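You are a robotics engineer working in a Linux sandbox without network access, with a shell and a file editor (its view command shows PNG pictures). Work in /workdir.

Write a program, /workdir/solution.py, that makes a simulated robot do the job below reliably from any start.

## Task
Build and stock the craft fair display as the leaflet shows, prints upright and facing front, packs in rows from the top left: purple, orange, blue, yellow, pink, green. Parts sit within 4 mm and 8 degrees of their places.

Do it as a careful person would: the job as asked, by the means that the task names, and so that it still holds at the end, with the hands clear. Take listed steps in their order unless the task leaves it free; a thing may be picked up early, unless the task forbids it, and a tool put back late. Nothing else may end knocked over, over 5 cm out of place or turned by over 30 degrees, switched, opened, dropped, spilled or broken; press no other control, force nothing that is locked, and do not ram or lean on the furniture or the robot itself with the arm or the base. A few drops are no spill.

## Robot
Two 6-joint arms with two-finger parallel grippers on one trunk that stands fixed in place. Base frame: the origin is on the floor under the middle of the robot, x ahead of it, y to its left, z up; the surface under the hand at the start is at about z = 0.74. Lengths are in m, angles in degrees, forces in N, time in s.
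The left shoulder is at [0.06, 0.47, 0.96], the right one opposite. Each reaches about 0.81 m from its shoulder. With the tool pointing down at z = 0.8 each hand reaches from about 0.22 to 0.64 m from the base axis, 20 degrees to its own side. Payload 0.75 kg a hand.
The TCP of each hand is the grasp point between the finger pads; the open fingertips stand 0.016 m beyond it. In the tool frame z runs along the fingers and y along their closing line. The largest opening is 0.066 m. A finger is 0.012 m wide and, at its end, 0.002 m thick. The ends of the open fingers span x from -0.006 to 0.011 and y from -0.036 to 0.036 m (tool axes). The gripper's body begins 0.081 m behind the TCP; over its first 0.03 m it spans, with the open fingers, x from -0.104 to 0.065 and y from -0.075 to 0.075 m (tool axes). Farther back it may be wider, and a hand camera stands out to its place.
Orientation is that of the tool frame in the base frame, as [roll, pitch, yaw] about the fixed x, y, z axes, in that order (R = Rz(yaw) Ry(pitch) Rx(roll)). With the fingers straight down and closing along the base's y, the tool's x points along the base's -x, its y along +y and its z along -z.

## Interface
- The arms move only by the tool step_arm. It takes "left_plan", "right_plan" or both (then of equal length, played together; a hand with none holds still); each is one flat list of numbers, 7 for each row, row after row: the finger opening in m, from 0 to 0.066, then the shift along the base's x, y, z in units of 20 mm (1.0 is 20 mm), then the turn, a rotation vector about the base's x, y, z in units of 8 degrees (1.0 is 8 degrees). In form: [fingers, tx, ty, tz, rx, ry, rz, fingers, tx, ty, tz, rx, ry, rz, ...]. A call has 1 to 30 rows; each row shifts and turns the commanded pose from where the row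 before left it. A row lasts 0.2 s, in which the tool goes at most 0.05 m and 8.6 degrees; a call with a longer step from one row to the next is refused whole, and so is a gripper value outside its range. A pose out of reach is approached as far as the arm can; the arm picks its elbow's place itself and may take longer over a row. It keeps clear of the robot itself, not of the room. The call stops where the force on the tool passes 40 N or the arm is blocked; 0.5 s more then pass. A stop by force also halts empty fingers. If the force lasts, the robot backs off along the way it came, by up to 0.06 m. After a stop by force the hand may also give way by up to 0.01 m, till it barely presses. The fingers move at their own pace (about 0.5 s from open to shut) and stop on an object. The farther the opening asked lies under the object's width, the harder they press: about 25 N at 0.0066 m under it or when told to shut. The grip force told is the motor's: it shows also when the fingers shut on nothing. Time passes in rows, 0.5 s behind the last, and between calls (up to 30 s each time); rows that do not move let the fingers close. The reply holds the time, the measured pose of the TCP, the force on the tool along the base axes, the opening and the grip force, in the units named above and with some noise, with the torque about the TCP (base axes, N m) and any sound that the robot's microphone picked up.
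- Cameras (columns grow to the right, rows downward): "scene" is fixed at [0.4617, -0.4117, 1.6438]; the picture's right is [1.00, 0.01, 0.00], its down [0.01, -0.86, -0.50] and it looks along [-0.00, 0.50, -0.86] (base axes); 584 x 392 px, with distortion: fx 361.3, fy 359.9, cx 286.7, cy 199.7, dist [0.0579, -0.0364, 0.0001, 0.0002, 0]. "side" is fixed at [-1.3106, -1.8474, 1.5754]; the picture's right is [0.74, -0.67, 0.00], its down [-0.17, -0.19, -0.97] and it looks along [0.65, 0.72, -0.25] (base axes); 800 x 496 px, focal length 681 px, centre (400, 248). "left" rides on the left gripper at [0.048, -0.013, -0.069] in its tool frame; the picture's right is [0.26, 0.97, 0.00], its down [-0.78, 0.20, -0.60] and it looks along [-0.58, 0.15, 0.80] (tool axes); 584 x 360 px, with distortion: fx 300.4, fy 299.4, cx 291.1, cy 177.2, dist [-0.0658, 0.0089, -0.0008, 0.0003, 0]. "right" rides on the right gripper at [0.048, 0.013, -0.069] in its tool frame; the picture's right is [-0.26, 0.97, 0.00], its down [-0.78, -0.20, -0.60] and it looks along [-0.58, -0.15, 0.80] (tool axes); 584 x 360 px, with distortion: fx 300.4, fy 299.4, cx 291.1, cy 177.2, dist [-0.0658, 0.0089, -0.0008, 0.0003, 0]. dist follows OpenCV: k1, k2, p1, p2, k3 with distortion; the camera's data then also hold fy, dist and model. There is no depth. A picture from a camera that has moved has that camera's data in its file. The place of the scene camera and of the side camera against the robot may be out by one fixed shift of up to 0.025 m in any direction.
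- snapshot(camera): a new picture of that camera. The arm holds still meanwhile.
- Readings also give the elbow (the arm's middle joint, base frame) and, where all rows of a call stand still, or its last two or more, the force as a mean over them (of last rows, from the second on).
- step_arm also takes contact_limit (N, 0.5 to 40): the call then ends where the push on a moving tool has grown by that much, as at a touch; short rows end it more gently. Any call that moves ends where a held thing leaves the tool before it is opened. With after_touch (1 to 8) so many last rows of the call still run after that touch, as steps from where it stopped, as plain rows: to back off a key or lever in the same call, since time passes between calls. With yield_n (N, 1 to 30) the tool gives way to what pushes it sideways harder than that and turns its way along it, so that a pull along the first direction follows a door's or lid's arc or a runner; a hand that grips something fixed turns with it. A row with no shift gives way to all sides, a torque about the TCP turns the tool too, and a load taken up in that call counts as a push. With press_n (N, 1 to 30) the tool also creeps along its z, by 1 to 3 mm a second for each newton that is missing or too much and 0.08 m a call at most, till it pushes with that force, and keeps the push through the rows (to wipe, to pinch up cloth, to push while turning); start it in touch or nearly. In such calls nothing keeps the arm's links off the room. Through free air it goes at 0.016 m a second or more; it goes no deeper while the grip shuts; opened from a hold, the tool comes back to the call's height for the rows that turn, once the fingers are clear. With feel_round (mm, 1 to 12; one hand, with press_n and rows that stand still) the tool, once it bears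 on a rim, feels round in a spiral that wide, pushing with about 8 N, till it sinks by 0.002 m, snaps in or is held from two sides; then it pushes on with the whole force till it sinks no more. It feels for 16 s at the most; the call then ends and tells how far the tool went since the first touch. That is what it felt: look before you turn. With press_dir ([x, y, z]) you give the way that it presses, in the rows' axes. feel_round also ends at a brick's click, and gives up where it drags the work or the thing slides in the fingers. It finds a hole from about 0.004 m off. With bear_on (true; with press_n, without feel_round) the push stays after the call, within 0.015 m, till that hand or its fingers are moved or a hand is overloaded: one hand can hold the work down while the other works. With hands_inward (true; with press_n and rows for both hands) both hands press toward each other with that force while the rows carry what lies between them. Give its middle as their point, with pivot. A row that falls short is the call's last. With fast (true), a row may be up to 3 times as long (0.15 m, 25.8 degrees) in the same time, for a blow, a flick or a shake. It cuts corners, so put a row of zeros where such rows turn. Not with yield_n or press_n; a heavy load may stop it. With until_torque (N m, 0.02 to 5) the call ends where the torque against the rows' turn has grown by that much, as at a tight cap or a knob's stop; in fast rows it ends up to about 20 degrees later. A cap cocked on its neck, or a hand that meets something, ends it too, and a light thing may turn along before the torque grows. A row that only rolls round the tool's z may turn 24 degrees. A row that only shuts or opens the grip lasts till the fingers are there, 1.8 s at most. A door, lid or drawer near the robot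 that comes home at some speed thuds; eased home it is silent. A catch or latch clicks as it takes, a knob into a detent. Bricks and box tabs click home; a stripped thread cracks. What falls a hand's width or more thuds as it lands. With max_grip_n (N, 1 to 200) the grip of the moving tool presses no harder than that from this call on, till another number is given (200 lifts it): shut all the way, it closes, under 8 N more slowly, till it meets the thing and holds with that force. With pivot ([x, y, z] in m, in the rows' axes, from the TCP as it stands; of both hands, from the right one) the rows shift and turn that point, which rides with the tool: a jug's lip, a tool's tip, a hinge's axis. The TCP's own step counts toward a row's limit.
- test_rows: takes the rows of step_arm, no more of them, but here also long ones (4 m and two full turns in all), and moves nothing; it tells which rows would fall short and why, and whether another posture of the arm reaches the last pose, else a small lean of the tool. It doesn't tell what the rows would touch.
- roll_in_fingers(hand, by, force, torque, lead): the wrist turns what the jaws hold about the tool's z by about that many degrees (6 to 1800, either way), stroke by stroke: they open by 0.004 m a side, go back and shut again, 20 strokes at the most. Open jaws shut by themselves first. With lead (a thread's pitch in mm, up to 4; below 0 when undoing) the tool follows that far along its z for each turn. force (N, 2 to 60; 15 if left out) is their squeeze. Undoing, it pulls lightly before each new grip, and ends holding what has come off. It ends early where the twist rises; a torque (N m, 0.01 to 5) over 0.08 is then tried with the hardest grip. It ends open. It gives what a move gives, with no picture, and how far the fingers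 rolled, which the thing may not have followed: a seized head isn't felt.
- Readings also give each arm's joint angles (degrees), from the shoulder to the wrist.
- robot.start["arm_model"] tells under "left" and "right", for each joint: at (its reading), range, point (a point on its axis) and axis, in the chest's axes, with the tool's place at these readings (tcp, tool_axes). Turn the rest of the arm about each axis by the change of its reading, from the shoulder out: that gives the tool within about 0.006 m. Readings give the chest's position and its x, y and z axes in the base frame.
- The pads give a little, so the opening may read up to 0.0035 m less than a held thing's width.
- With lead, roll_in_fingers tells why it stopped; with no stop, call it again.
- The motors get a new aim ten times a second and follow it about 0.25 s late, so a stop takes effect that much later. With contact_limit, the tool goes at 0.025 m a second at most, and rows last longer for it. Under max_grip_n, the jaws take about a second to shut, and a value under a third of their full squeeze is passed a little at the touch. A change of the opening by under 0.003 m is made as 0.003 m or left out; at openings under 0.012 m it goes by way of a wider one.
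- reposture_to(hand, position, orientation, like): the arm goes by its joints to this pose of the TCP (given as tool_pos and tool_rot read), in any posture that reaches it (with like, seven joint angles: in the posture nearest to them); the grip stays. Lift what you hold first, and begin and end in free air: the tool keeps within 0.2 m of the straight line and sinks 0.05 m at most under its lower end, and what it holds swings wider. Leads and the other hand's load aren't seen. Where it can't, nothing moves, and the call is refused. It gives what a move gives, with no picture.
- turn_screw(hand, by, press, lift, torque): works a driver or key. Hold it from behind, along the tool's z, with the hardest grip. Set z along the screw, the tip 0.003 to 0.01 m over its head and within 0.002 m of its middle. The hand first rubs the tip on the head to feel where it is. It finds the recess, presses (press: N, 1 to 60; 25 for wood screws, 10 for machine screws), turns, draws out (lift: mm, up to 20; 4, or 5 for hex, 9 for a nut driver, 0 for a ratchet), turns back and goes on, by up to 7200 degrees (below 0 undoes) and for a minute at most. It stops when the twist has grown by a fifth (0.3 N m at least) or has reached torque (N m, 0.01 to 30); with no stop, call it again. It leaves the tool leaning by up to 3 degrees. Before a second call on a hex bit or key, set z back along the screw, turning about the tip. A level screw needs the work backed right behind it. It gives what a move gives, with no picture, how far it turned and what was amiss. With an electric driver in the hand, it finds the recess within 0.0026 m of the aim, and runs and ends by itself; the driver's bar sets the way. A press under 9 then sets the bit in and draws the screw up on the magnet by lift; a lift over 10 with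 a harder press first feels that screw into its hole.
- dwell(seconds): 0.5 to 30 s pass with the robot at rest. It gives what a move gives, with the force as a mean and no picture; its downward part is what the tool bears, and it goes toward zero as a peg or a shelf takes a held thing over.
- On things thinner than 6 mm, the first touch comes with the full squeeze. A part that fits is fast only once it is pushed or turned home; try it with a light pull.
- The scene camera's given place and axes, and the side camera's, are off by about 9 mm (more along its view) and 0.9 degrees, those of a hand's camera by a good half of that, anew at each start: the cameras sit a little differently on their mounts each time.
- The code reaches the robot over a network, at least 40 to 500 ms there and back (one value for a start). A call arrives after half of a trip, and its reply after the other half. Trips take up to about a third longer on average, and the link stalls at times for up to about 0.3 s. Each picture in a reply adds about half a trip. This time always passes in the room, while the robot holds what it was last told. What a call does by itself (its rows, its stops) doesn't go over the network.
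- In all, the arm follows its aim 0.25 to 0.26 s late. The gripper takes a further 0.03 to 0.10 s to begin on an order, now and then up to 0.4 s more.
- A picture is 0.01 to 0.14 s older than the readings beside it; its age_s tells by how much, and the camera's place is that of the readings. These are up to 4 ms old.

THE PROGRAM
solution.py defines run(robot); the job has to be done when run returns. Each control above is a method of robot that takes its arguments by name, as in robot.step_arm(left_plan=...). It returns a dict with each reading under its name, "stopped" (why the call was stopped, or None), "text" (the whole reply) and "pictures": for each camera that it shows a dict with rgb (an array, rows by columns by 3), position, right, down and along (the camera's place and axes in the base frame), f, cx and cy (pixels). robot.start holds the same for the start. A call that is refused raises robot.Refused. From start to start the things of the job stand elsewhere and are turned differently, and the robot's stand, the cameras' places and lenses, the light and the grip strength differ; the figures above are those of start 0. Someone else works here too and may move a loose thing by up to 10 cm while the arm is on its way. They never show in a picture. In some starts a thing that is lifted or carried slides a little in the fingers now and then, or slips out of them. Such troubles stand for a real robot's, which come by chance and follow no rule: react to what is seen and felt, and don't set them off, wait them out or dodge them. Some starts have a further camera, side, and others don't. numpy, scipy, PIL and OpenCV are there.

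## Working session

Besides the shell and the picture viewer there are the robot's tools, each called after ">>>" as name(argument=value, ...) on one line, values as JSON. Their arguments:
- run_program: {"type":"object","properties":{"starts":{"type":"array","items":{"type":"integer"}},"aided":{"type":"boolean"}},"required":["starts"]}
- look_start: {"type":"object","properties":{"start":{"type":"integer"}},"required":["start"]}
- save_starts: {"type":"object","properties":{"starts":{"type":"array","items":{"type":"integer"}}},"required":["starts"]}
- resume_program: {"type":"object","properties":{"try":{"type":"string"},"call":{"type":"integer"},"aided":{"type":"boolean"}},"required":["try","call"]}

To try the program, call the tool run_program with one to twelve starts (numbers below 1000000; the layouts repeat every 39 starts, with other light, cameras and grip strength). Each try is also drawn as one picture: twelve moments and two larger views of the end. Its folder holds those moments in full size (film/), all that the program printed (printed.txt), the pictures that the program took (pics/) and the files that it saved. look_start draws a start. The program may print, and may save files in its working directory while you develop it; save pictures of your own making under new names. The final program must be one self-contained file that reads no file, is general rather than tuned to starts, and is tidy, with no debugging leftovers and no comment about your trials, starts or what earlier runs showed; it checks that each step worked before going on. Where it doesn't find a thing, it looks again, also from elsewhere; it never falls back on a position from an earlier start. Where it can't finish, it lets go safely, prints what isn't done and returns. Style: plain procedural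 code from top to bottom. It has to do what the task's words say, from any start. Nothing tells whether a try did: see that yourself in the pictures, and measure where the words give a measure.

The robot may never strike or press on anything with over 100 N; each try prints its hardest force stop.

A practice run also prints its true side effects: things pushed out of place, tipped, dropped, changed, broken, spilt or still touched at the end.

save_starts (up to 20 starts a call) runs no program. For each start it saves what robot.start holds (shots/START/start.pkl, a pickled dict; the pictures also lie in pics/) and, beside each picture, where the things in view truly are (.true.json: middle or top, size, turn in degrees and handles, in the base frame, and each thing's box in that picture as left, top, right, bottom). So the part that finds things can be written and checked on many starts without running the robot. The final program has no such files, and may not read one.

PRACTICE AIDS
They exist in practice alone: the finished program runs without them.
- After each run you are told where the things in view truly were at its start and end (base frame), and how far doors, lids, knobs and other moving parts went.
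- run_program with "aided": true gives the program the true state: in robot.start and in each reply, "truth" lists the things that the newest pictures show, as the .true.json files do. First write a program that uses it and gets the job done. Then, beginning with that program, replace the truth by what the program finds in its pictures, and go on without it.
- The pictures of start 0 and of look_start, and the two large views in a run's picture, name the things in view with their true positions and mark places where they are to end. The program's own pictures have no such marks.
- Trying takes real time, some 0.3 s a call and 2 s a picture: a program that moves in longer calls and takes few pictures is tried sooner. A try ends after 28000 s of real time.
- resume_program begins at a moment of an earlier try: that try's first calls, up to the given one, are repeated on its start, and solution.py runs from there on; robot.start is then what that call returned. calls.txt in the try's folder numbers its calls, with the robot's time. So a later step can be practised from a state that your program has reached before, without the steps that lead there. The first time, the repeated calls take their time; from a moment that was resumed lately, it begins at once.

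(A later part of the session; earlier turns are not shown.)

```bash
cd /workdir && cat src/50_arm.py
```

```text
# ---------------------------------------------------------------- the arms: kinematics and their errors
# q is always as the motors read it. The pictures tell where the shoulder stands on the board,
# and how the true joints and the true tool differ from the readings.

SHOULDER, ELBOW, FOREARM, WRIST_TO_TCP = np.array([60, -470, 960]), np.array([59.5, 0, 300]), 300, 199.8
JOINTS = [(2, 0 * Z), (1, 0 * Z), (1, ELBOW), (2, FOREARM * Z), (1, 0 * Z), (2, 0 * Z)]
LOW, HIGH = np.array([-170, -95, 22, -165, 13, -168]), np.array([170, 66, 165, 165, 120, 168])
MOUNTS = {'left': [47.82, -12.71, -69.54, -31.16, -23.97, 72.44], 'right': [47.92, 12.8, -69.62, -25.68, -33.36, 100.79]}
ERROR_SIZES = np.r_[18, 18, 5, 0.15, 0.15, 1.5, spread(1.2, 0.25), 1.5, 1, 1, 3, 2.5, 3, 0.01, 0.3, 0.3, 1, 1, 0.01]
UNMODELLED = np.diag(np.square(spread(0.35, 0.08)))


def links(side, q):
    """The frames of the six joints and of the tool, from the shoulder."""
    frames = [np.eye(4)]
    for j, (axis, step) in enumerate(JOINTS):
        frames.append(frames[-1] @ frame(step) @ spin(axis, q[..., j] * (side if axis == 2 else 1)))
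    return frames[1:] + [frames[-1] @ frame(WRIST_TO_TCP * Z)]


def solve_joints(side, T):
    """Joints that bring the tool to T, from the shoulder; beyond its reach the arm is stretched."""
    wrist = T[..., :3, 3] - WRIST_TO_TCP * T[..., :3, 2]
    upper, crook = length(ELBOW), np.arctan2(ELBOW[0], ELBOW[2])
    bend = np.arccos(np.clip((length(wrist) ** 2 - upper ** 2 - FOREARM ** 2) / (2 * upper * FOREARM), -1, 1))
    lift = (np.arctan2(length(wrist[..., :2]), wrist[..., 2]) - crook
            - np.arctan2(FOREARM * np.sin(bend), upper + FOREARM * np.cos(bend)))
    q1, q2, q3 = np.degrees([np.arctan2(wrist[..., 1], wrist[..., 0]), lift, bend + crook])
    M = spin(1, -q2 - q3) @ spin(2, -q1) @ T
    q4, q5, q6 = np.degrees([np.arctan2(M[..., 1, 2], M[..., 0, 2]), np.arccos(np.clip(M[..., 2, 2], -1, 1)),
                             np.arctan2(M[..., 2, 1], -M[..., 2, 0])])
    return np.stack([side * q1, q2, q3, side * q4, q5, side * q6], -1)


def leverage(side, q):
    """The lever of the hand's weight about each joint, in half metres."""
    frames = links(side, q)
    weight = put(frames[-1], -100 * Z)
    return np.stack([np.cross(F[..., :3, axis], F[..., :3, 3] - weight)[..., 2] * (side if axis == 2 else 1)
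                     for F, (axis, _) in zip(frames, JOINTS)], -1) / 500


def error_model(arm, errors):
    """The errors are those of the shoulder's place, of the tool, of the joints' zeros, and the joints' sag."""
    return dict(side=arm.side, errors=errors, base=arm.first_base @ from_six(errors[:6]), tip=from_six(errors[6:12]),
                rest=np.zeros(6))


def joint_errors(arm, q):
    return arm.errors[12:18] + arm.errors[18:] * leverage(arm.side, q) + arm.rest


def arm_frames(arm, q):
    """Where the upper arm, the forearm and the tool truly are on the board."""
    frames = links(arm.side, q + joint_errors(arm, q))
    return arm.base @ frames[1], arm.base @ frames[2], arm.base @ frames[-1] @ arm.tip


def tool_at(arm, q):
    return arm_frames(arm, q)[2]


def joints_for(arm, T):
    q = solve_joints(arm.side, inv(arm.base) @ T @ inv(arm.tip))
    return q - joint_errors(arm, q - arm.errors[12:18])


def take_pose(arm, T):
    """Take in a reading of the tool's pose in the robot's frame."""
    q = solve_joints(arm.side, inv(arm.shoulder) @ T)
    arm.q, arm.rest = q, arm.rest * np.exp(-length(q - arm.q) / 40)
    arm.node.T = tool_at(arm, q)


def place_arm(arm, base):
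    """Begin to learn the arm's errors afresh, from a rough place of its shoulder."""
    arm.first_base, arm.fixes, arm.cov = base, [], np.diag(ERROR_SIZES ** 2)
    vars(arm).update(error_model(arm, np.zeros(24)))
    arm.node.T = tool_at(arm, arm.q)


def doubt_tool(arm):
    tools = np.array([tool_at(Bag(**error_model(arm, arm.errors + step)), arm.q) for step in 0.01 * np.eye(25, 24)])
    J = to_six(inv(tools[24]) @ tools[:24]).T * 100
    arm.node.T0, arm.node.cov = arm.node.T, J @ arm.cov @ J.T + UNMODELLED


def learn_errors(arm):
    """Keep what a fit has found out about the tool's pose, and fit the arm's errors to all such findings."""
    n, prior = arm.node, np.linalg.inv(arm.node.cov)
    found = np.linalg.inv(np.linalg.inv(n.post) - 0.999 * prior)
    arm.fixes.append((arm.q, inv(n.T), found @ prior @ to_six(inv(n.T) @ n.T0),
                      np.linalg.inv(np.linalg.cholesky(found + UNMODELLED))))
    q, back, shift, weight = map(np.array, zip(*(arm.fixes[:8] + arm.fixes[8:][-60:])))

    def misfit(errors):
        miss = np.einsum('kij,kj->ki', weight, to_six(back @ tool_at(Bag(**error_model(arm, errors)), q)) + shift)
        return np.r_[(miss / (1 + length(miss)[:, None] ** 2 / 25) ** 0.25).ravel(), errors / ERROR_SIZES]

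    result = least_squares(misfit, arm.errors, x_scale=ERROR_SIZES, ftol=1e-2, max_nfev=20)
    vars(arm).update(error_model(arm, result.x), cov=np.linalg.inv(result.jac.T @ result.jac))
    arm.rest = joints_for(arm, n.T) - arm.q


def read_tool(reply, name):
    R = Rotation.from_euler('xyz', reply[name + '_tool_rot'], degrees=True).as_matrix()
    return frame(np.array(reply[name + '_tool_pos']) * 1000, R)


def nearest_turn(columns):
    U, _, V = np.linalg.svd(np.column_stack(columns))
    return U @ V


def read_camera(picture):
    return frame(np.array(picture['position']) * 1000, nearest_turn([picture[k] for k in ('right', 'down', 'along')]))


def make_arm(start, name, side):
    shoulder, model = frame(SHOULDER * [1, side, 1]), start['arm_model'][name]
    tool = frame(np.array(model['tcp']) * 1000 + SHOULDER[2] * Z, nearest_turn(model['tool_axes']))
    q = solve_joints(side, inv(shoulder) @ tool)
    arm = Bag(name=name, side=side, shoulder=shoulder, node=node(tool), q=q, plan=[q], rows=[], part=None, grip_width=None,
              aim=tool, aim_known=False, bias=np.zeros(6), biases=[np.zeros(6)], heading=np.zeros(6), opening=WIDE_OPEN,
              width=start[name + '_width'] * 1000, reading=tool, stated_mounts=[],
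              mount=node(from_six(MOUNTS[name]), [3.5, 3.5, 7, 0.4, 0.4, 0.4]))
    place_arm(arm, shoulder)
    return arm


# ---------------------------------------------------------------- moving
# Rows are queued for each arm and then played together. A joint stays short of its aim by a slack that
# depends on the way it last went, by a droop under the hand's weight, and by a bias that is learned
# from each stop in free air.

SLACK, LOADED_SLACK = np.array([0.13, 0.2, 0.35, 0.12, 0.22, 0.15]), np.array([0, 0.65, 0, 0, 0, 0])
DROOP = np.array([0, -1.25, -0.55, -0.5, -0.6, 0])


def aim_for(arm, q):
    lever = leverage(arm.side, q)
    lead = arm.bias + DROOP * lever + (SLACK + LOADED_SLACK * np.abs(lever)) * arm.heading
    return arm.shoulder @ links(arm.side, q + lead)[-1]


def add_rows(arm, path):
    for k, q in enumerate(path):
        ahead = path[min(k + 1, len(path) - 1)] - arm.plan[-1]
        arm.heading = np.where(np.abs(ahead) > 0.2 * SLACK + 0.1 * LOADED_SLACK, np.sign(ahead), arm.heading)
        aim = aim_for(arm, q)
        shift, swing = aim[:3, 3] - arm.aim[:3, 3], to_six(aim @ inv(arm.aim))[3:]
        n = int(max(length(shift) / 49, length(swing) / 8.5)) + 1
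        arm.rows += [[arm.opening / 1000, *(shift / 20 / n), *(swing / 8 / n)]] * n
        arm.plan += [q] * n
        arm.aim = aim


def pause(arm, rows):
    arm.rows += [[arm.opening / 1000, 0, 0, 0, 0, 0, 0]] * rows
    arm.plan += arm.plan[-1:] * rows


def set_opening(arm, opening, rows=0):
    arm.opening = opening
    pause(arm, rows)


def stretch_for(arm, T):
    """The joints for T, at a pinch a little beyond the limits that plans keep to, and whether they get the tool there."""
    q = np.clip(joints_for(arm, T), LOW - [4, 4, 5, 5, 8, 5], HIGH + [4, 3, 5, 5, 4, 5])
    return q, sum(gap(tool_at(arm, q), T)) < 6


def glide(arm, T, step=12):
    """Queue a straight move of the tool, in rows of about step mm, as far as the arm reaches."""
    start = tool_at(arm, arm.plan[-1])
    move = to_six(inv(start) @ T)
    n = int(max(length(move[:3]) / step, length(move[3:]) / 4)) + 1
    path, reached = stretch_for(arm, start @ from_six(np.outer(np.arange(1, n + 1) / n, move)))
    add_rows(arm, path[np.logical_and.accumulate(reached)])


def forget_push(arm):
    """Drop what the bias has taken up while the tool was held back by something."""
    arm.bias = np.median(arm.biases[-7:], 0)


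def play(world, touching=()):
    """Run the queued rows. The arms in touching may bear on something. Gives the reason of a stop, or None."""
    moving = [arm for arm in world.arms if arm.rows]
    count, stopped = max([len(arm.rows) + 1 for arm in moving], default=0), None
    for arm in moving:
        pause(arm, count - len(arm.rows))
    for first in range(0, count, 30):
        reply = world.robot.step_arm(**{arm.name + '_plan': [float(v) for row in arm.rows[first:first + 30] for v in row]
                                        for arm in moving})
        for arm in world.arms:
            arm.reading, arm.width = read_tool(reply, arm.name), reply[arm.name + '_width'] * 1000
            take_pose(arm, arm.reading)
        stopped = reply['stopped'] or ('out of reach' if 'out of reach' in reply['text'] else None)
        if stopped:
            break
    for arm in world.arms:
        free = arm.rows and all(arm is not other for other in touching)
        if (arm.rows and stopped) or (free and not arm.aim_known):
            forget_push(arm)
            arm.heading = arm.heading * (not stopped)
            arm.aim, arm.aim_known = aim_for(arm, arm.q), not stopped
        elif free:
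            miss = gap(arm.node.T, tool_at(arm, arm.plan[-1]))[0]
            arm.bias = np.clip(arm.bias + min(0.7, 8 / (miss + 1)) * (arm.plan[-1] - arm.q), -6, 6)
            if miss < 3:
                arm.biases.append(arm.bias)
        arm.plan, arm.rows = [arm.q], []
    return stopped
```

```bash
cd /workdir && cat src/70_plan.py
```

```text
# ---------------------------------------------------------------- planning: room, routes and views

MARGIN, BACK, HOVER = 24, 38, 18
PARKED = np.array([12, -15, 100, 0, 85, 0.0])


def pose_of(part):
    return chain_frame(part.chain)


def in_hand(arm):
    return chain_frame(arm.part.chain[1:])


def other_arm(world, arm):
    return world.arms[arm is world.arms[0]]


def finger_gap(arm):
    return int(round(arm.grip_width if arm.part else arm.opening))


def fixed(world):
    """What stands fast, as obstacles."""
    return ([(shape, world.base.T if name == 'base' else np.eye(4)) for name, shape in world.fixtures.items()]
            + [(shape, np.eye(4)) for shape in world.room] + [(world.stand, world.arms[0].first_base @ inv(world.arms[0].shoulder))])


def bulks(parts):
    return [(p.kind.bulk, pose_of(p)) for p in parts]


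def standing(world, but=None):
    return fixed(world) + bulks(p for p in on_table(world) if p is not but)


def arm_bodies(arm, q, opening=None):
    """The shapes of an arm and of what it holds, with their clouds and their frames at q."""
    upper, fore, tool = arm_frames(arm, q)
    shapes = [hand_shape(arm.side, finger_gap(arm) if opening is None else opening), *link_shapes()]
    bodies = [(shape, shape.cloud, F) for shape, F in zip(shapes, (tool, upper, fore))]
    if arm.part:
        bodies.append((arm.part.kind.bulk, arm.part.kind.cloud, tool @ in_hand(arm)))
    return bodies


def swept_by(arm, postures):
    return [(shape, F) for shape, _, frames in arm_bodies(arm, np.array(postures)) for F in frames]


def room_for(arm, q, obstacles, most=MARGIN, opening=None):
    room = np.full(len(q), float(most))
    for shape, cloud, frames in arm_bodies(arm, q, opening):
        close_in(room, cloud, frames, obstacles + [(shoulder_shape(), arm.base)] * (shape is not link_shapes()[0]))
    return room


def posture_cost(q):
    """The price of a nearly stretched elbow or a nearly straight wrist; inf beyond the joints' limits."""
    cost = (np.maximum(48 - q[..., 2], 0) / 14) ** 2 + (np.maximum(32 - q[..., 4], 0) / 10) ** 2
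    return np.where(((q > LOW) & (q < HIGH)).all(-1), cost, np.inf)


def room_cost(room):
    return np.where(room > 2.5, (12 / np.maximum(room, 1)) ** 2, np.inf)


def swing_cost(q, r):
    return np.abs((q - r) * [2, 2, 1.5, 1, 1, 1]).max(-1) / 100


def joint_line(arm, a, b):
    """Postures from a to b, with the rows that it takes to get to each."""
    path = np.linspace(a, b, int(np.abs((b - a) * [7, 7, 5, 2, 2, 1]).max() / 9) + 2)
    tool = tool_at(arm, path)
    far, angle = gap(tool[:-1], tool[1:])
    rows = np.maximum.reduce([far / 40, angle / 7.6, np.abs(np.diff(path, axis=0)).max(1) / 9])
    return path, np.r_[0, np.cumsum(rows + 1e-6)]


def escapes(arm, q):
    """Postures next to q that lead away from the table."""
    tool = tool_at(arm, q)
    moved = joints_for(arm, np.array([raised(tool, 45), raised(tool, 100), raised(drawn_back(tool, 50), 15)]))
    options = np.vstack([moved, q - np.outer([7, 14, 24], np.eye(6)[1])])
    return [q] + list(options[np.isfinite(posture_cost(options)) & (np.abs(options - q).max(1) < 50)])


def find_route(arm, goal, obstacles):
    """The quickest route found that keeps its distance, with the most that it falls short of that distance."""
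    start, rng = arm.plan[-1], np.random.default_rng(0)
    ends = np.array([start, goal])
    end_tools, end_room = tool_at(arm, ends), room_for(arm, ends, obstacles)
    checked = {}

    def overhang(path):
        """A mild price on carrying a part out to the table's front edge."""
        x = tool_at(arm, path)[:, 0, 3]
        return min(min(-190, end_tools[:, 0, 3].min() - 20) - x.min(), 60) / 20 if arm.part else -np.inf

    def shortfall(a, b):
        key = (*a, *b)
        if key not in checked:
            path = joint_line(arm, a, b)[0]
            far, angle = zip(*(gap(T, tool_at(arm, path)) for T in end_tools))
            wanted = (end_room[:, None] - 1.5 + 0.2 * (np.array(far) + np.array(angle))).min(0)
            checked[key] = max((np.minimum(wanted, MARGIN) - room_for(arm, path, obstacles)).max(), overhang(path))
        return checked[key]

    def duration(route):
        return swing_cost(np.array(route[:-1]), np.array(route[1:])).sum()

    pairs = list(itertools.product(escapes(arm, start), escapes(arm, goal)))
    detours = np.clip((start + goal) / 2 + rng.normal([-8, -20, 10, 0, 0, 0], [15, 15, 15, 20, 20, 20], (12, 6)), LOW, HIGH)
    plain = sorted(([start, a, b, goal] for a, b in pairs), key=duration)
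    roundabout = sorted(([start, a, c, b, goal] for a, b in pairs for c in detours), key=duration)
    best = None, np.inf
    for route in plain + roundabout:
        short = -np.inf
        for k in np.argsort([np.abs(b - a).max() for a, b in zip(route, route[1:])]):
            if short < best[1]:
                short = max(short, shortfall(route[k], route[k + 1]))
        if short < best[1]:
            best = route, short
        if best[1] <= 0 or len(checked) > (160 if best[1] > 4 else 70):
            break
    return best


def follow(arm, route):
    """Queue a route, slower at its ends and bends."""
    for a, b in zip(route, route[1:]):
        path, rows = joint_line(arm, a, b)
        if rows[-1] > 0.01:
            pace = np.ones(int(np.ceil(rows[-1] + 1.2)))
            pace[0], pace[-1] = 0.5, 0.3
            at = np.cumsum(pace) / pace.sum() * rows[-1]
            add_rows(arm, np.array([np.interp(at, rows, joint) for joint in path.T]).T)


def make_way(world, arm, bodies, refuge):
    """Queue a move of the arm toward the posture refuge, till it is well clear of the bodies."""
    tool = tool_at(arm, arm.plan[-1])
    options = np.vstack([joints_for(arm, np.array([raised(tool, 70), raised(drawn_back(tool, 70), 60)])),
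                         np.linspace(escapes(arm, arm.plan[-1])[-1], PARKED, 7)])
    options = options[np.isfinite(posture_cost(options))] if refuge is None else refuge[None]
    clear = np.flatnonzero(room_for(arm, options, bodies + standing(world), MARGIN + 20) >= MARGIN + 20 * (refuge is None))
    travel(world, arm, options[clear[0]] if len(clear) else PARKED)


def travel(world, arm, goal, then=(), refuge=None):
    """Queue a safe move to the posture goal, with the other arm clear of it and of the postures in then."""
    other, table = other_arm(world, arm), standing(world)
    if len(then) and room_for(arm, np.array([goal, *then]), swept_by(other, other.plan[-1:])).min() < MARGIN:
        make_way(world, other, swept_by(arm, [arm.plan[-1], goal, *then]), refuge)
    route, short = find_route(arm, goal, table + swept_by(other, other.plan[-1:]))
    if short > 4 and len(then) and not other.part and np.abs(other.plan[-1] - PARKED).max() > 5:
        travel(world, other, PARKED)
        return travel(world, arm, goal)
    if short > MARGIN - 10:
        raise Setback(f'no free way for the {arm.name} arm')
    path, meanwhile = np.vstack([joint_line(arm, a, b)[0] for a, b in zip(route, route[1:])]), other.plan[len(arm.rows):-1]
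    if meanwhile and room_for(arm, path[::2], swept_by(other, meanwhile[::2]), MARGIN + 10).min() < MARGIN + 10:
        pause(arm, len(other.rows) - len(arm.rows))
    pause(other, max(len(arm.rows) - len(other.rows), 0) * bool(other.rows))
    follow(arm, route)


def stand_by(arm, T, obstacles):
    """A pose near T that has room for the errors of a quick move, and from which the way to T is straight."""
    ways = unit([Z, Z - 0.4 * X, Z - X, Z + 0.4 * X, Z - T[:3, 2]])
    steps = np.arange(0, 85, 12.0)
    poses = frame(ways[:, None] * steps[:, None]) @ T
    q = joints_for(arm, poses.reshape(-1, 4, 4))
    room = np.where(np.isfinite(posture_cost(q)), room_for(arm, q, obstacles, MARGIN - 2), -9).reshape(len(ways), -1)
    usable = np.cumprod(room > room[:, :1] - 1, 1)
    return poses[np.unravel_index(np.argmax(usable * (100 + room - 0.08 * steps)), room.shape)]


def hidden(eye, points, obstacles):
    blocked = np.zeros(len(points), bool)
    for shape, T in obstacles:
        local = inv(T)
        blocked |= ray_hits(shape, put(local, eye), (points - eye) @ local[:3, :3].T) < 1
    return blocked


def past_fingers(arm, points):
    """Which points, given in the frame of the arm's camera, lie in its picture and clear of its open fingers."""
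    rays, eye = cells((-0.95, 0.96), (-0.55, 0.56), 0.025) + Z, arm.mount.T
    clear = ~hidden(put(eye, 12 * Z), put(eye, 300 * rays.reshape(-1, 3)), [(hand_shape(arm.side, WIDE_OPEN), np.eye(4))])
    clear = np.pad(clear.reshape(rays.shape[:2]), 1)
    index = np.round((points[..., :2] / np.maximum(points[..., 2:], 1) - rays[0, 0, :2]) / 0.025).astype(int) + 1
    index = np.clip(index, 0, np.array(clear.shape) - 1)
    return clear[index[..., 0], index[..., 1]]


def find_view(world, arm, points, near, far, others, slope=(15, 80), wish=0.7, heading=(-126, 126)):
    """A posture from which the arm's camera sees the points, clear of the table's things and of the others;
    None if there is none. wish is what the sight is worth against the way there."""
    rng, count = np.random.default_rng(world.effort), 5000
    down, heading, distance = (rng.uniform(*span, count) for span in (np.radians(slope), np.radians(heading), (near, far)))
    sight = np.c_[np.cos(down) * np.cos(heading), np.cos(down) * np.sin(heading), -np.sin(down)]
    right = unit(np.cross(sight, rng.normal(size=(count, 3))))
    targets = points.mean(0) + rng.normal(size=(count, 3)) * points.std(0) / 2
    cameras = frame(targets - sight * distance[:, None], np.stack([right, np.cross(sight, right), sight], -1)) @ spin(0, 9)
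    q = joints_for(arm, cameras @ inv(arm.mount.T))
    cost = 0.5 * posture_cost(q) + 1.2 * swing_cost(q, arm.plan[-1]) + distance / 100
    cameras, q, cost = (v[np.isfinite(cost)] for v in (cameras, q, cost))
    framed = past_fingers(arm, put(inv(cameras), points))
    order = np.argsort(cost + wish / (framed.mean(1) + 0.02) ** 1.5)
    obstacles, chosen = standing(world) + others, []
    for some in np.array_split(order, 1 + len(order) // 200):
        chosen += list(some[room_for(arm, q[some], obstacles, MARGIN + 6, WIDE_OPEN) >= MARGIN + 6][:40 - len(chosen)])
        if len(chosen) >= 20:
            break
    for k in chosen:
        cost[k] += wish / ((framed[k] & ~hidden(cameras[k, :3, 3], points, obstacles)).mean() + 0.02) ** 1.5
    return q[min(chosen, key=lambda k: cost[k])] if chosen else None


# ---------------------------------------------------------------- planning: grips and handovers

HANDOVER_COST = 7


def some_grips(grips, rows):
    return Bag(T=grips.T[rows], width=grips.width[rows], cost=grips.cost[rows], lean=grips.lean, sink=grips.sink)


def held_grip(arm):
    return Bag(T=inv(in_hand(arm))[None], width=np.array([arm.grip_width]), cost=np.zeros(1), lean=np.eye(4), sink=0)


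def grip_costs(kind, grips):
    """The price of a grip by itself: far from the part's middle, its weight has a long lever."""
    return grips.cost + (length(put(grips.T, PAD) - kind.shape.centre) / 60) ** 2


def station_costs(arm, kind, grips, pose, lift, obstacles):
    """The price of taking or leaving the part at pose with each grip, and the posture there."""
    T = pose @ grips.lean @ grips.T
    stops = np.stack([T, drawn_back(T, 12), drawn_back(T, 25), drawn_back(T, BACK), raised(T, lift / 2), raised(T, lift)])
    q = joints_for(arm, stops[[0, 3, 5]])
    lever = (np.cross(put(pose, kind.shape.centre) - put(T, PAD), Z) * T[:, :3, 1]).sum(1)
    looking_up = np.maximum((T @ arm.mount.T)[:, 2, 2] + 0.5, 0)
    cost = posture_cost(q).max(0) + (lever / 30) ** 2 + 3 * looking_up + swing_cost(q[0], PARKED) / 2
    cost[np.abs(q - q[0]).max((0, 2)) > 40] = np.inf
    for width in np.unique(grips.width):
        rows = np.flatnonzero(np.isfinite(cost) & (grips.width == width))
        room = np.full(len(rows), 14.0)
        for k, stop in enumerate(stops[:, rows]):
            close_in(room, hand_shape(arm.side, opening_for(width) if k < 4 else int(width)).cloud, stop, obstacles)
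        close_in(room, link_shapes()[1].cloud, arm_frames(arm, q[0, rows])[1], obstacles)
        cost[rows] += room_cost(room)
    return cost, q[0]


def hands_room(giver, given, taken):
    """The room between the two hands for each pair of grips, as one comes in and the other leaves."""
    room = np.full(len(given.T), 16.0)
    for a, b in set(zip(given.width, taken.width)):
        rows = np.flatnonzero((given.width == a) & (taken.width == b))
        part = room[rows]
        for leave, come in [(0, 0), (0, 19), (19, 0), (0, BACK), (BACK, 0)]:
            frames = inv(drawn_back(given.T[rows], leave)) @ drawn_back(taken.T[rows], come)
            close_in(part, hand_shape(-giver.side, opening_for(b)).cloud, frames,
                     [(hand_shape(giver.side, opening_for(a)), np.eye(4))])
        room[rows] = part
    return room


def best_pairs(giver, given, before, taken, after, limit, count=4):
    """The cheapest pairs of grips that fit on the part together, as (price, giver's grip, taker's grip)."""
    i, j = np.flatnonzero(before < limit), np.flatnonzero(after < limit)
    i, j = np.repeat(i, len(j)), np.tile(j, len(i))
    spine = np.array([(3, 0, 10), (0, 0, -10), (0, 0, -30), (0, 0, -50), (0, 0, -85), (0, 60, -85), (0, -60, -85),
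                      (50, 0, -80), (-85, 0, -115), (0, 0, -140)])
    girth = np.array([8, 13, 20, 26, 22, 18, 18, 10, 20, 38])
    order = np.argsort(before[i] + after[j], kind='stable')
    pairs = []
    for first in range(0, min(len(order), 60000), 1500):
        a, b = i[order[first:first + 1500]], j[order[first:first + 1500]]
        if before[a[0]] + after[b[0]] + 1 > limit:
            break
        apart = length(put(given.T[a], spine)[:, :, None] - put(taken.T[b], spine)[:, None]) - girth - girth[:, None]
        likely = apart.min((1, 2)) > np.where(np.maximum(given.width[a], taken.width[b]) > 30, -8, 4)
        a, b = a[likely], b[likely]
        price = before[a] + after[b] + 1.5 * room_cost(hands_room(giver, some_grips(given, a), some_grips(taken, b)))
        pairs = sorted(pairs + [p for p in zip(price, a, b) if p[0] < limit])[:count]
        if len(pairs) == count:
            limit = pairs[-1][0]
    return pairs


def find_meeting(world, giver, given, taken, near, onward, part):
    """Where in the air the part can change hands: its pose, or None. near and onward are the two arms'
    postures before and after; given and taken are single grips."""
    taker, rng, count = other_arm(world, giver), np.random.default_rng(world.effort), 3000
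    between = (giver.base[:3, 3] + taker.base[:3, 3]) / 2
    middles = np.c_[rng.uniform(-150, -30, count), between[1] + rng.uniform(-110, 110, count), rng.uniform(150, 290, count)]
    swings = rng.normal(size=(count, 3)) * rng.uniform(10, 80, (count, 1))
    R = Rotation.from_rotvec(swings, degrees=True).as_matrix() @ (tool_at(giver, near) @ inv(given.T[0]))[:3, :3]
    poses = frame(middles, R) @ frame(-part.kind.shape.centre)
    stops = [joints_for(arm, np.stack([poses @ g.T, drawn_back(poses @ g.T, BACK + 15)])) for arm, g in ((giver, given), (taker, taken))]
    cost = 2 * (swing_cost(stops[0][0], near) + swing_cost(stops[1][0], onward)) + swing_cost(stops[1][0], taker.q)
    for q in stops:
        cost += 2 * posture_cost(q - [0, 0, 12, 0, 8, 0]).max(0) + np.where(np.abs(q[1] - q[0]).max(1) < 30, 0, np.inf)
    chosen = np.argsort(cost)[:150]
    chosen = chosen[np.isfinite(cost[chosen])]
    room, table = np.full(len(chosen), MARGIN + 6.0), standing(world, part)
    close_in(room, part.kind.cloud, poses[chosen], table)
    for arm, q, grip in zip((giver, taker), stops, (given, taken)):
        for k in (0, 1):
            close_in(room, hand_shape(arm.side, opening_for(grip.width[0])).cloud, tool_at(arm, q[k, chosen]), table)
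    for k in chosen[room >= MARGIN + 6][:20]:
        bodies = [arm_bodies(arm, q[:, k], 20)[:3] for arm, q in zip((giver, taker), stops)]
        spare = np.full(2, float(MARGIN))
        for mine, theirs in (bodies, bodies[::-1]):
            for _, cloud, frames in mine:
                close_in(spare, cloud, frames, [(shape, F[0]) for shape, _, F in theirs[1:]])
        if spare.min() >= MARGIN:
            return poses[k]
    return None


def ends_for(world, part, goal, lift, obstacles):
    """For each arm, the price of leaving the part at its goal with each grip, the way round and the posture."""
    ends = {}
    for arm in world.arms:
        found = [station_costs(arm, part.kind, part.kind.grips, goal @ spin(2, t), lift, obstacles) for t in part.kind.turns]
        cost, q = (np.array(column) for column in zip(*found))
        way, rows = cost.argmin(0), np.arange(cost.shape[1])
        ends[arm.name] = Bag(cost=cost[way, rows] + grip_costs(part.kind, part.kind.grips), q=q[way, rows])
    return ends


def plan_from(world, part, arm, grips, before, postures, ends, limit, twice=False):
    """The cheapest way on from one of the grips by a handover, or by two, as a plan; None if there is none."""
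    taker, all_grips = other_arm(world, arm), part.kind.grips
    after, onward = ends[taker.name].cost, ends[taker.name].q
    if twice:
        between, after = grip_costs(part.kind, all_grips), np.full(len(after), np.inf)
        firsts = best_pairs(arm, grips, before, all_grips, between, limit, 300)
        usable = np.where(np.isin(np.arange(len(after)), [b for _, _, b in firsts]), between, np.inf)
        for price, a, _ in reversed(best_pairs(taker, all_grips, usable, all_grips, ends[arm.name].cost, limit, 12)):
            after[a] = price + HANDOVER_COST
        onward = np.tile(PARKED, (len(after), 1))
    for price, a, b in best_pairs(arm, grips, before, all_grips, after, limit - HANDOVER_COST, 8):
        given, taken = some_grips(grips, [a]), some_grips(all_grips, [b])
        pose = find_meeting(world, arm, given, taken, postures[a], onward[b], part)
        if pose is not None:
            return Bag(cost=price + HANDOVER_COST, part=part, arm=arm, grip=given, taken=taken, meeting=pose)
    return None


def lift_for(part):
    return (part.kind.depth if part.state == 'placed' else HOLDER_DEPTH * (part.state == 'stored')) + HOVER + 6


def ways_to_take(world, part, pose, obstacles):
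    """For each arm and each set of grips: the price of taking the part at pose with each grip, and the posture."""
    for arm, grips in itertools.product(world.arms, [part.kind.grips] + part.kind.makeshifts * (part.state == 'loose')):
        yield arm, grips, *station_costs(arm, part.kind, grips, pose, lift_for(part), obstacles)


def plan_pick(world, parts, ends, limit=90):
    """The cheapest of the parts to bring to the goal, with the arm and the grip to take it by.
    After repeated setbacks, the choice is varied."""
    best, starts, rng = None, [], np.random.default_rng(world.effort)
    for part in parts:
        for arm, grips, cost, q in ways_to_take(world, part, pose_of(part), standing(world, part)):
            cost = cost + rng.random(len(cost)) * 5 * max(world.effort - 1, 0)
            starts.append((cost + grip_costs(part.kind, grips), q, part, arm, grips))
            if not grips.sink:
                total = cost + grips.cost - part.kind.grips.cost + ends[arm.name].cost + swing_cost(q, ends[arm.name].q)
                if total.min() < limit:
                    limit = total.min()
                    best = Bag(cost=limit, part=part, arm=arm, grip=some_grips(grips, [total.argmin()]), taken=None)
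    for twice in (False, True):
        for cost, q, part, arm, grips in sorted(starts, key=lambda s: s[0].min()):
            if cost.min() + HANDOVER_COST * (1 + 3 * twice) < limit:
                plan = plan_from(world, part, arm, grips, cost, q, ends, limit, twice)
                if plan:
                    best, limit = plan, plan.cost
    return best
```

```bash
cd /workdir && cat src/90_run.py
```

```text
# ---------------------------------------------------------------- the job

MOST_STEPS, MOST_SETBACKS = 80, 7


def make_part(world, kind, name, pose=None):
    part = Bag(kind=world.kinds[kind], sort=kind, name=name, state='missing', node=node(np.eye(4)), job=None, colour=None,
               home=None, seen=False, ways=np.zeros(1))
    part.chain = [part.node]
    if pose is not None:
        set_down(part, pose, 'stored')
        part.home = Bag(goal=pose, state='stored', rests_on=[])
    return part


def set_down(part, pose, state):
    part.node, part.state = node(pose), state
    part.chain = [part.node]


def make_world(robot):
    world = Bag(robot=robot, fixtures=fixture_shapes(), kinds=part_kinds(), effort=0, base=node(np.eye(4)),
                room=room_shapes(), stand=block((-300, 190), (-600, 600), (600, 838), DARK),
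                arms=[make_arm(robot.start, 'left', -1), make_arm(robot.start, 'right', 1)])
    world.parts = [make_part(world, 'side', f'side {k + 1}', frame(p)) for k, p in enumerate(RACKS)]
    world.parts += [make_part(world, 'pack', f'pack {k + 1}', frame(p)) for k, p in enumerate(PACK_HOLDERS)]
    world.parts += [make_part(world, 'shelf', f'shelf {k + 1}') for k in range(3)]
    world.parts += [make_part(world, 'sign', 'sign', frame(SIGN_HOLDER)), make_part(world, 'spray', 'spray'),
                    make_part(world, 'tag', 'tag', frame(TAG_HOLDER))]
    return world


def make_jobs():
    """The leaflet's steps, in its order."""
    def job(name, sort, goal, rests_on=(), colour=None):
        return Bag(name=name, sort=sort, goal=goal, rests_on=list(rests_on), colour=colour, state='placed', part=None,
                   askew=False, setbacks=0)

    sides = [job(f'{name} side', 'side', frame((0, y, 3))) for name, y in zip(('left', 'right'), SIDE_SLOTS)]
    shelves = [job(f'{name} shelf', 'shelf', frame((x, 0, z - NOTCH_DEPTH)), sides)
               for name, (x, z) in zip(('bottom', 'middle', 'top'), STEPS)]
    packs = []
    for k, colour in enumerate(PACK_HUES):
        shelf = shelves[2 - k // 2]
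        slot = shelf.goal @ frame((0, 40 - 80 * (k % 2), SHELF_HEIGHT - PACK_DEPTH))
        packs.append(job(f'{colour} pack', 'pack', slot, [shelf], colour))
    return [*sides, *shelves, job('sign', 'sign', frame(SIGN_SLOT), sides), *packs,
            job('tester spray', 'spray', frame(POCKET, turn(Z, -90))), job('price tag', 'tag', frame(TAG_SLOT))]


def plan_held(world, arm, job, ends):
    """How the held part gets to its goal: straight from this hand, with its way round, or by a handover."""
    part, grip = arm.part, held_grip(arm)
    costs = [station_costs(arm, part.kind, grip, job.goal @ spin(2, t), part.kind.depth + HOVER, standing(world))[0][0]
             for t in part.kind.turns]
    limit = min(min(costs), 90)
    plan = Bag(taken=None, way=part.kind.turns[np.argmin(costs)]) if min(costs) < 90 else None
    for twice in (False, True):
        if limit > ends[arm.name].cost.min() + 3 * HANDOVER_COST * (1 + twice) or plan is None:
            found = plan_from(world, part, arm, grip, np.zeros(1), arm.q[None], ends, limit, twice)
            if found:
                plan, limit = found, found.cost
    if plan is None:
        raise Setback(f'no way to bring the {part.name} to its place')
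    return plan


def holder(world):
    return next((arm for arm in world.arms if arm.part), None)


def ends_of(world, part, job):
    return ends_for(world, part, job.goal, part.kind.depth + HOVER, standing(world, part))


def bring(world, job, ends):
    """Bring the held part to the job's goal, from hand to hand if need be."""
    for _ in range(4):
        plan = plan_held(world, holder(world), job, ends)
        if not plan.taken:
            return put_in(world, holder(world), job, plan.way)
        hand_over(world, plan)
    raise Setback('no grip reaches the place')


def put_back(world, jobs):
    """Put the held part into its holder, or upright on a free spot of the mat, or at worst down as it is held."""
    part = holder(world).part
    place = part.home or resting_place(world, jobs, part)
    try:
        bring(world, place, ends_of(world, part, place))
    except Setback:
        arm = holder(world)
        if not arm:
            raise
        get_clear(world)
        spots = free_spots(world, jobs, part, (tool_at(arm, PARKED) @ in_hand(arm))[:3, :3])
        pose = min(spots, key=lambda T: station_costs(arm, part.kind, held_grip(arm), T, HOVER, standing(world))[0][0])
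        put_in(world, arm, Bag(goal=pose, state='loose', rests_on=[]), 0)


def surroundings_at(world, jobs, part):
    """What will stand on the table when the part's turn comes at the latest."""
    earlier = jobs[:max(k for k, job in enumerate(jobs) if job.sort == part.sort)]
    staying = [p for p in on_table(world) if p is not part and all(p.sort != job.sort for job in earlier)]
    return fixed(world) + bulks(staying) + [(world.kinds[job.sort].bulk, job.goal) for job in earlier]


def ease(world, part, pose, obstacles):
    """The price of the easiest grip on the part."""
    return min(100, *((cost + grip_costs(part.kind, grips)).min() for _, grips, cost, _ in ways_to_take(world, part, pose, obstacles)))


def off_the_mat(part):
    """Whether the part leans or lies on something."""
    T = pose_of(part)
    return np.abs(T[2, :3]).max() < 0.99 or put(T, part.kind.cloud.bundles)[..., 2].min() > 5


def in_the_way(world, jobs, part):
    """Whether the part lies where the display is to stand, or would be shut in by it."""
    pose, room = pose_of(part), np.full(1, 20.0)
    close_in(room, part.kind.cloud, pose[None], [(world.kinds[job.sort].bulk, job.goal) for job in jobs if not job.part])
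    return room[0] < 20 or ease(world, part, pose, surroundings_at(world, jobs, part)) > ease(world, part, pose, standing(world, part)) + 12


def free_spots(world, jobs, part, R):
    """Poses on the mat at which the part, turned by R, is clear of the rest and of the display, the best first."""
    rng, count = np.random.default_rng(world.effort), 400
    points = part.kind.cloud.bundles.reshape(-1, 3) @ R.T
    middles = rng.uniform([-165, -410, 0], [20, 410, 0], (count, 3))
    poses = frame(middles - [*(R @ part.kind.shape.centre)[:2], points[:, 2].min()], R)
    room = np.minimum(480 - np.abs(middles[:, 1]) - np.ptp(points[:, 1]) / 2, 75)
    close_in(room, part.kind.cloud, poses, standing(world, part)[2:] + [(world.kinds[job.sort].bulk, job.goal) for job in jobs])
    order = np.argsort(np.abs(middles[:, 1] - pose_of(part)[1, 3]) / 30 + 30 * (np.abs(middles[:, 1]) < 180) - room)
    return [poses[k] for k in order[:20] if room[k] > 15 or k == order[0]]


def resting_place(world, jobs, part):
    """A place on the mat where the part can stand till it is needed."""
    spots, later = free_spots(world, jobs, part, turn(Z, -90 * (part.sort == 'spray'))), surroundings_at(world, jobs, part)
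    return Bag(goal=next((T for T in spots[:10] if ease(world, part, T, later) < 8), spots[0]), state='loose', rests_on=[])


def carry(world, plan, place, ends):
    pick_up(world, plan)
    if plan.taken:
        hand_over(world, plan)
    bring(world, place, ends)


def clear_the_way(world, jobs, job):
    """Move a loose part to a free spot if the job would shut it in. Tells whether one was moved."""
    for part in on_table(world):
        if part.state == 'loose' and not part.home and part.sort != job.sort and in_the_way(world, jobs, part):
            place = resting_place(world, jobs, part)
            ends = ends_of(world, part, place)
            plan = plan_pick(world, [part], ends, 60)
            if plan:
                carry(world, plan, place, ends)
                return True
    return False


def do_job(world, jobs, job):
    def suits(part):
        return part.sort == job.sort and part.colour == job.colour and not part.job

    if holder(world) and (not suits(holder(world).part) or job.setbacks % 4 == 3):
        put_back(world, jobs)
        return take_stock(world, jobs)
    if holder(world):
        part = holder(world).part
        bring(world, job, ends_of(world, part, job))
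    elif job.setbacks < 3 and clear_the_way(world, jobs, job):
        return
    else:
        parts = [p for p in on_table(world) if suits(p)]
        if not parts or (job.setbacks < 3 and any(suits(p) for p in lost_parts(world))):
            raise Setback('the part is not found')
        strays = [p for p in parts if p.state != 'stored' and len(parts) > 1]
        urgent = [p for p in strays if p.home or off_the_mat(p)] or [p for p in strays if in_the_way(world, jobs, p)]
        ends = ends_of(world, (urgent or parts)[0], job)
        plan = plan_pick(world, urgent, ends) or plan_pick(world, parts, ends)
        if plan is None:
            raise Setback('no way to take the part')
        part = plan.part
        carry(world, plan, job, ends)
    job.part, job.askew, part.job = part, False, job


def overview(world, views, times, reach=0, tries=30):
    """Add views from above till each spot of the mat, and as far as reach around it, is in so many of them."""
    spots = cells((-205 - reach / 5, 160 + reach * 0.7), (-450 - reach, 460 + reach), 28)
    spots[..., 2] = ground_under(world, spots) + 20
    for _ in range(5):
        survey(world, views)
        short = (np.full(spots.shape[:2], times) - sum(laid_out(view, spots)[1] for view in views)).clip(0)
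        short *= np.all([distance_to(shape, put(inv(T), spots)) > 12 for shape, T in standing(world)[3:]], 0)
        arms = []
        for arm in world.arms:
            points = np.repeat(spots.reshape(-1, 3), (short * (spots[..., 1] * arm.side < 0)).ravel(), 0)
            other, world.effort = other_arm(world, arm), world.effort + 1
            if len(points) > 5 * times or (tries > 100 and len(arm.fixes) < 3):
                points = points if len(points) else spots.reshape(-1, 3)
                q = find_view(world, arm, points[::1 + len(points) // 200], 330, 450, swept_by(other, other.plan[-1:]), (50, 90), 3)
                if q is not None:
                    go_empty(world, arm, q, WIDE_OPEN)
                    arms.append(arm)
        if not arms:
            break
        move(world)
        for arm in arms:
            m = look(world, [arm], tries=tries)
            views += m.views if m else []
    return views


def has_bearings(world):
    return all(len(arm.fixes) >= 2 for arm in world.arms)


def get_bearings(world):
    """Learn how the cameras sit and where the arms stand at the board. Gives views of the whole table."""
    scenes = [scene_view(world, world.robot.start['pictures']['scene'])]
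    calibrate_cameras(world)
    for attempt in range(4):
        scenes.append(scene_view(world, world.robot.snapshot(camera='scene')['pictures']['scene']))
        if find_board(world, scenes):
            views = overview(world, [], 2, tries=400)
            if has_bearings(world):
                return views
        for arm in world.arms:
            follow(arm, [arm.q, PARKED - [25, 15 + 8 * attempt, 0, 0, 0, 0]])
        move(world)
    raise Setback('the board is not found')


def follow_base(world, jobs, views):
    """If the base has been pushed, take the places and the parts in it along."""
    was = world.base.T
    furnish(world, views)
    doubt(world.base, [4, 4, 0.01, 0.01, 0.01, 1.5])
    m = fit(views, [world.base], {'base'}, 100)
    shift, ends = world.base.T @ inv(was), np.outer([-170, 170], Y)
    if share_found(m, ['base'])[0] < 0.7 or length(put(shift, ends) - ends).max() < 1:
        world.base.T = was
        return
    for job in jobs:
        job.goal = shift @ job.goal
    for part in world.parts:
        if part.state == 'placed':
            set_down(part, shift @ pose_of(part), 'placed')


def review(world, jobs, views):
    """Check the parts on the table against the views, and which of the jobs are done."""
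    for part in on_table(world):
        was, state = pose_of(part), part.state
        doubt_part(part)
        furnish(world, views)
        m = seek(views, part, [], set(), [0.25, 1, 3], 0.86 if state == 'loose' else 0.62)
        shift = length(put(pose_of(part), part.kind.cloud.bundles) - put(was, part.kind.cloud.bundles)).max()
        if not sees(m, part) or (state != 'loose' and shift < 3):
            set_down(part, was, 'missing' if refutes(m, part) else state)
        part.seen = True
    for job in reversed(jobs):
        fitting = [p for p in on_table(world) if p.sort == job.sort and p.colour == job.colour and in_place(p, job)]
        laden = job.part and any(j.part and any(job is under for under in j.rests_on) for j in jobs)
        job.part, job.askew = fitting[0] if fitting else job.part if laden else None, not fitting
        if job.part:
            set_down(job.part, way_round(job.part, job.goal), 'placed')
    for part in world.parts:
        part.job = next((job for job in jobs if job.part is part), None)


def tell_colours(world, views):
    packs = [p for p in on_table(world) if p.sort == 'pack' and p.state != 'placed']
    taken = [p.colour for p in world.parts if p.sort == 'pack' and p.state in ('placed', 'held')]
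    survey(world, views)
    votes = np.array([colour_votes(views, p) for p in packs]).reshape(-1, len(PACK_HUES))
    for i, j in zip(*linear_sum_assignment(votes - 9 * np.isin(list(PACK_HUES), taken), maximize=True)):
        packs[i].colour = list(PACK_HUES)[j]


def look_round(world, views, part):
    """Add near views, from all sides, of the spot where the part was last."""
    spot = frame(put(pose_of(part), part.kind.shape.centre) * [1, 1, 0])
    points, unknown = put(spot, grid((-80, 0, 80), (-80, 0, 80), (20, 70))), (block((-130, 130), (-130, 130), (0, 100), MIXED), spot)
    for arm in world.arms:
        other = other_arm(world, arm)
        travel(world, other, PARKED)
        for slope, heading in [((25, 50), (-126, -45)), ((25, 50), (-30, 30)), ((25, 50), (45, 126)), ((60, 90), (-126, 126))]:
            q = find_view(world, arm, points, 230, 360, swept_by(other, [PARKED]) + [unknown], slope, 3, heading)
            if q is not None:
                go_empty(world, arm, q, WIDE_OPEN)
                move(world)
                m = look(world, [arm])
                views += m.views if m else []
        move(world)
    survey(world, views)


def lost_parts(world):
    return [p for p in world.parts if p.state == 'missing' and p.seen]


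def find_parts(world, jobs, views, parts, visited):
    """Search for the missing parts. One that was seen before is looked for in the slots first,
    and then from near by, unless that spot is among the visited ones."""
    survey(world, views)
    for part in parts:
        if part.seen:
            find_in_slots(world, views, jobs, part)
        if part.seen and part.state == 'missing' and all(length(pose_of(part)[:2, 3] - spot) > 80 for spot in visited):
            visited.append(pose_of(part)[:2, 3])
            look_round(world, views, part)
            find_in_slots(world, views, jobs, part)
        if part.state == 'missing':
            find_anywhere(world, views, part)


def take_stock(world, jobs, views=None):
    """Look over the whole table, and from further places for as long as a part is missing."""
    views, visited = views or overview(world, [], 1), []
    follow_base(world, jobs, views)
    find_parts(world, jobs, views, lost_parts(world), visited)
    for times in (2, 3, None):
        review(world, jobs, views)
        find_parts(world, jobs, views, [p for p in world.parts if p.state == 'missing'], visited)
        tell_colours(world, views)
        if times is None or all(p.state != 'missing' for p in world.parts):
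            return review(world, jobs, views)
        overview(world, views, times, 100)


def build(world, jobs):
    """Work through the jobs. At first, after each setback and at the end, look over the whole table."""
    stale = True
    for _ in range(MOST_STEPS):
        job = next((job for job in jobs if not job.part), None)
        if job and job.setbacks >= MOST_SETBACKS + stale:
            return
        try:
            if stale or job is None:
                get_clear(world)
                if not holder(world):
                    take_stock(world, jobs, None if has_bearings(world) else get_bearings(world))
                stale = False
                if all(job.part for job in jobs):
                    return
            else:
                world.effort = job.setbacks
                do_job(world, jobs, job)
        except Setback as setback:
            print(f'{job.name if job else "last check"}: {setback}')
            stale, world.effort = True, world.effort + 1
            if job:
                job.setbacks += 1


def withdraw(world, jobs):
    """Put down what is still held, and take the hands clear of the table."""
    for world.effort in range(3):
        try:
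            get_clear(world)
            if holder(world):
                put_back(world, jobs)
            for arm in world.arms:
                travel(world, arm, PARKED)
            return move(world)
        except Setback as setback:
            print(f'withdrawing: {setback}')


def run(robot):
    world, jobs = make_world(robot), make_jobs()
    build(world, jobs)
    withdraw(world, jobs)
    undone = [job.name for job in jobs if not job.part or job.askew]
    print('Not done: ' + ', '.join(undone) if undone else 'The display is built and stocked.')
```

```bash
cd /workdir && ls runs | tail -20; ls runs/035_start167 runs/035_start167/pics | head -60; cut -c1-220 runs/035_start167/calls.txt | head -45; cat runs/035_start167/printed.txt
```

```text
034_start155
034_start156
034_start157
035_start158
035_start159
035_start160
035_start161
035_start162
035_start163
035_start164
035_start165
035_start166
035_start167
035_start168
035_start169
036_start167
036_start168
037_start167
038_start167
039_start167
runs/035_start167:
calls.txt
film
film.png
pics
printed.txt
solution.py

runs/035_start167/pics:
000_left.json
000_left.png
000_right.json
000_right.png
000_scene.json
000_scene.png
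000_side.json
000_side.png
002_left.json
002_left.png
003_right.json
003_right.png
006_left.json
006_left.png
007_right.json
007_right.png
008_scene.json
008_scene.png
011_left.json
011_left.png
012_right.json
012_right.png
015_left.json
015_left.png
016_right.json
016_right.png
019_left.json
019_left.png
020_right.json
020_right.png
023_left.json
023_left.png
024_right.json
024_right.png
028_right.json
028_right.png
040_left.json
040_left.png
041_right.json
041_right.png
043_left.json
043_left.png
044_right.json
044_right.png
047_left.json
047_left.png
050_left.json
050_left.png
052_left.json
052_left.png
055_left.json
1 4.3 s step_arm
2 4.7 s snapshot
3 5.2 s snapshot
4 6.8 s step_arm
5 7.2 s snapshot
6 7.8 s snapshot
7 8.4 s snapshot
8 14.2 s step_arm
9 14.6 s snapshot
10 15.4 s snapshot
11 20.1 s step_arm
12 20.5 s snapshot
13 21.4 s snapshot
14 25.2 s step_arm
15 25.6 s snapshot
16 26.4 s snapshot
17 31.5 s step_arm
18 31.8 s snapshot
19 32.6 s snapshot
20 69.7 s step_arm
21 71.3 s step_arm
22 71.7 s snapshot
23 75.0 s step_arm
24 76.7 s step_arm
25 78.2 s step_arm
26 79.6 s step_arm
27 81.6 s step_arm
28 83.1 s step_arm
29 84.9 s step_arm
30 91.0 s step_arm
31 91.3 s snapshot
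32 92.0 s snapshot
33 95.5 s step_arm
34 95.8 s snapshot
35 96.5 s snapshot
36 100.1 s step_arm
37 100.4 s snapshot
38 110.0 s step_arm
39 110.3 s snapshot
40 114.0 s step_arm
41 114.4 s snapshot
42 117.0 s step_arm
43 117.3 s snapshot
44 124.7 s step_arm
45 125.9 s step_arm
left side: stopped: stopped in row 5 (right hand): the force on the tool passed its limit at 40 N (the readings are from after the stop); the commanded pose is now the measured one
The display is built and stocked.
```

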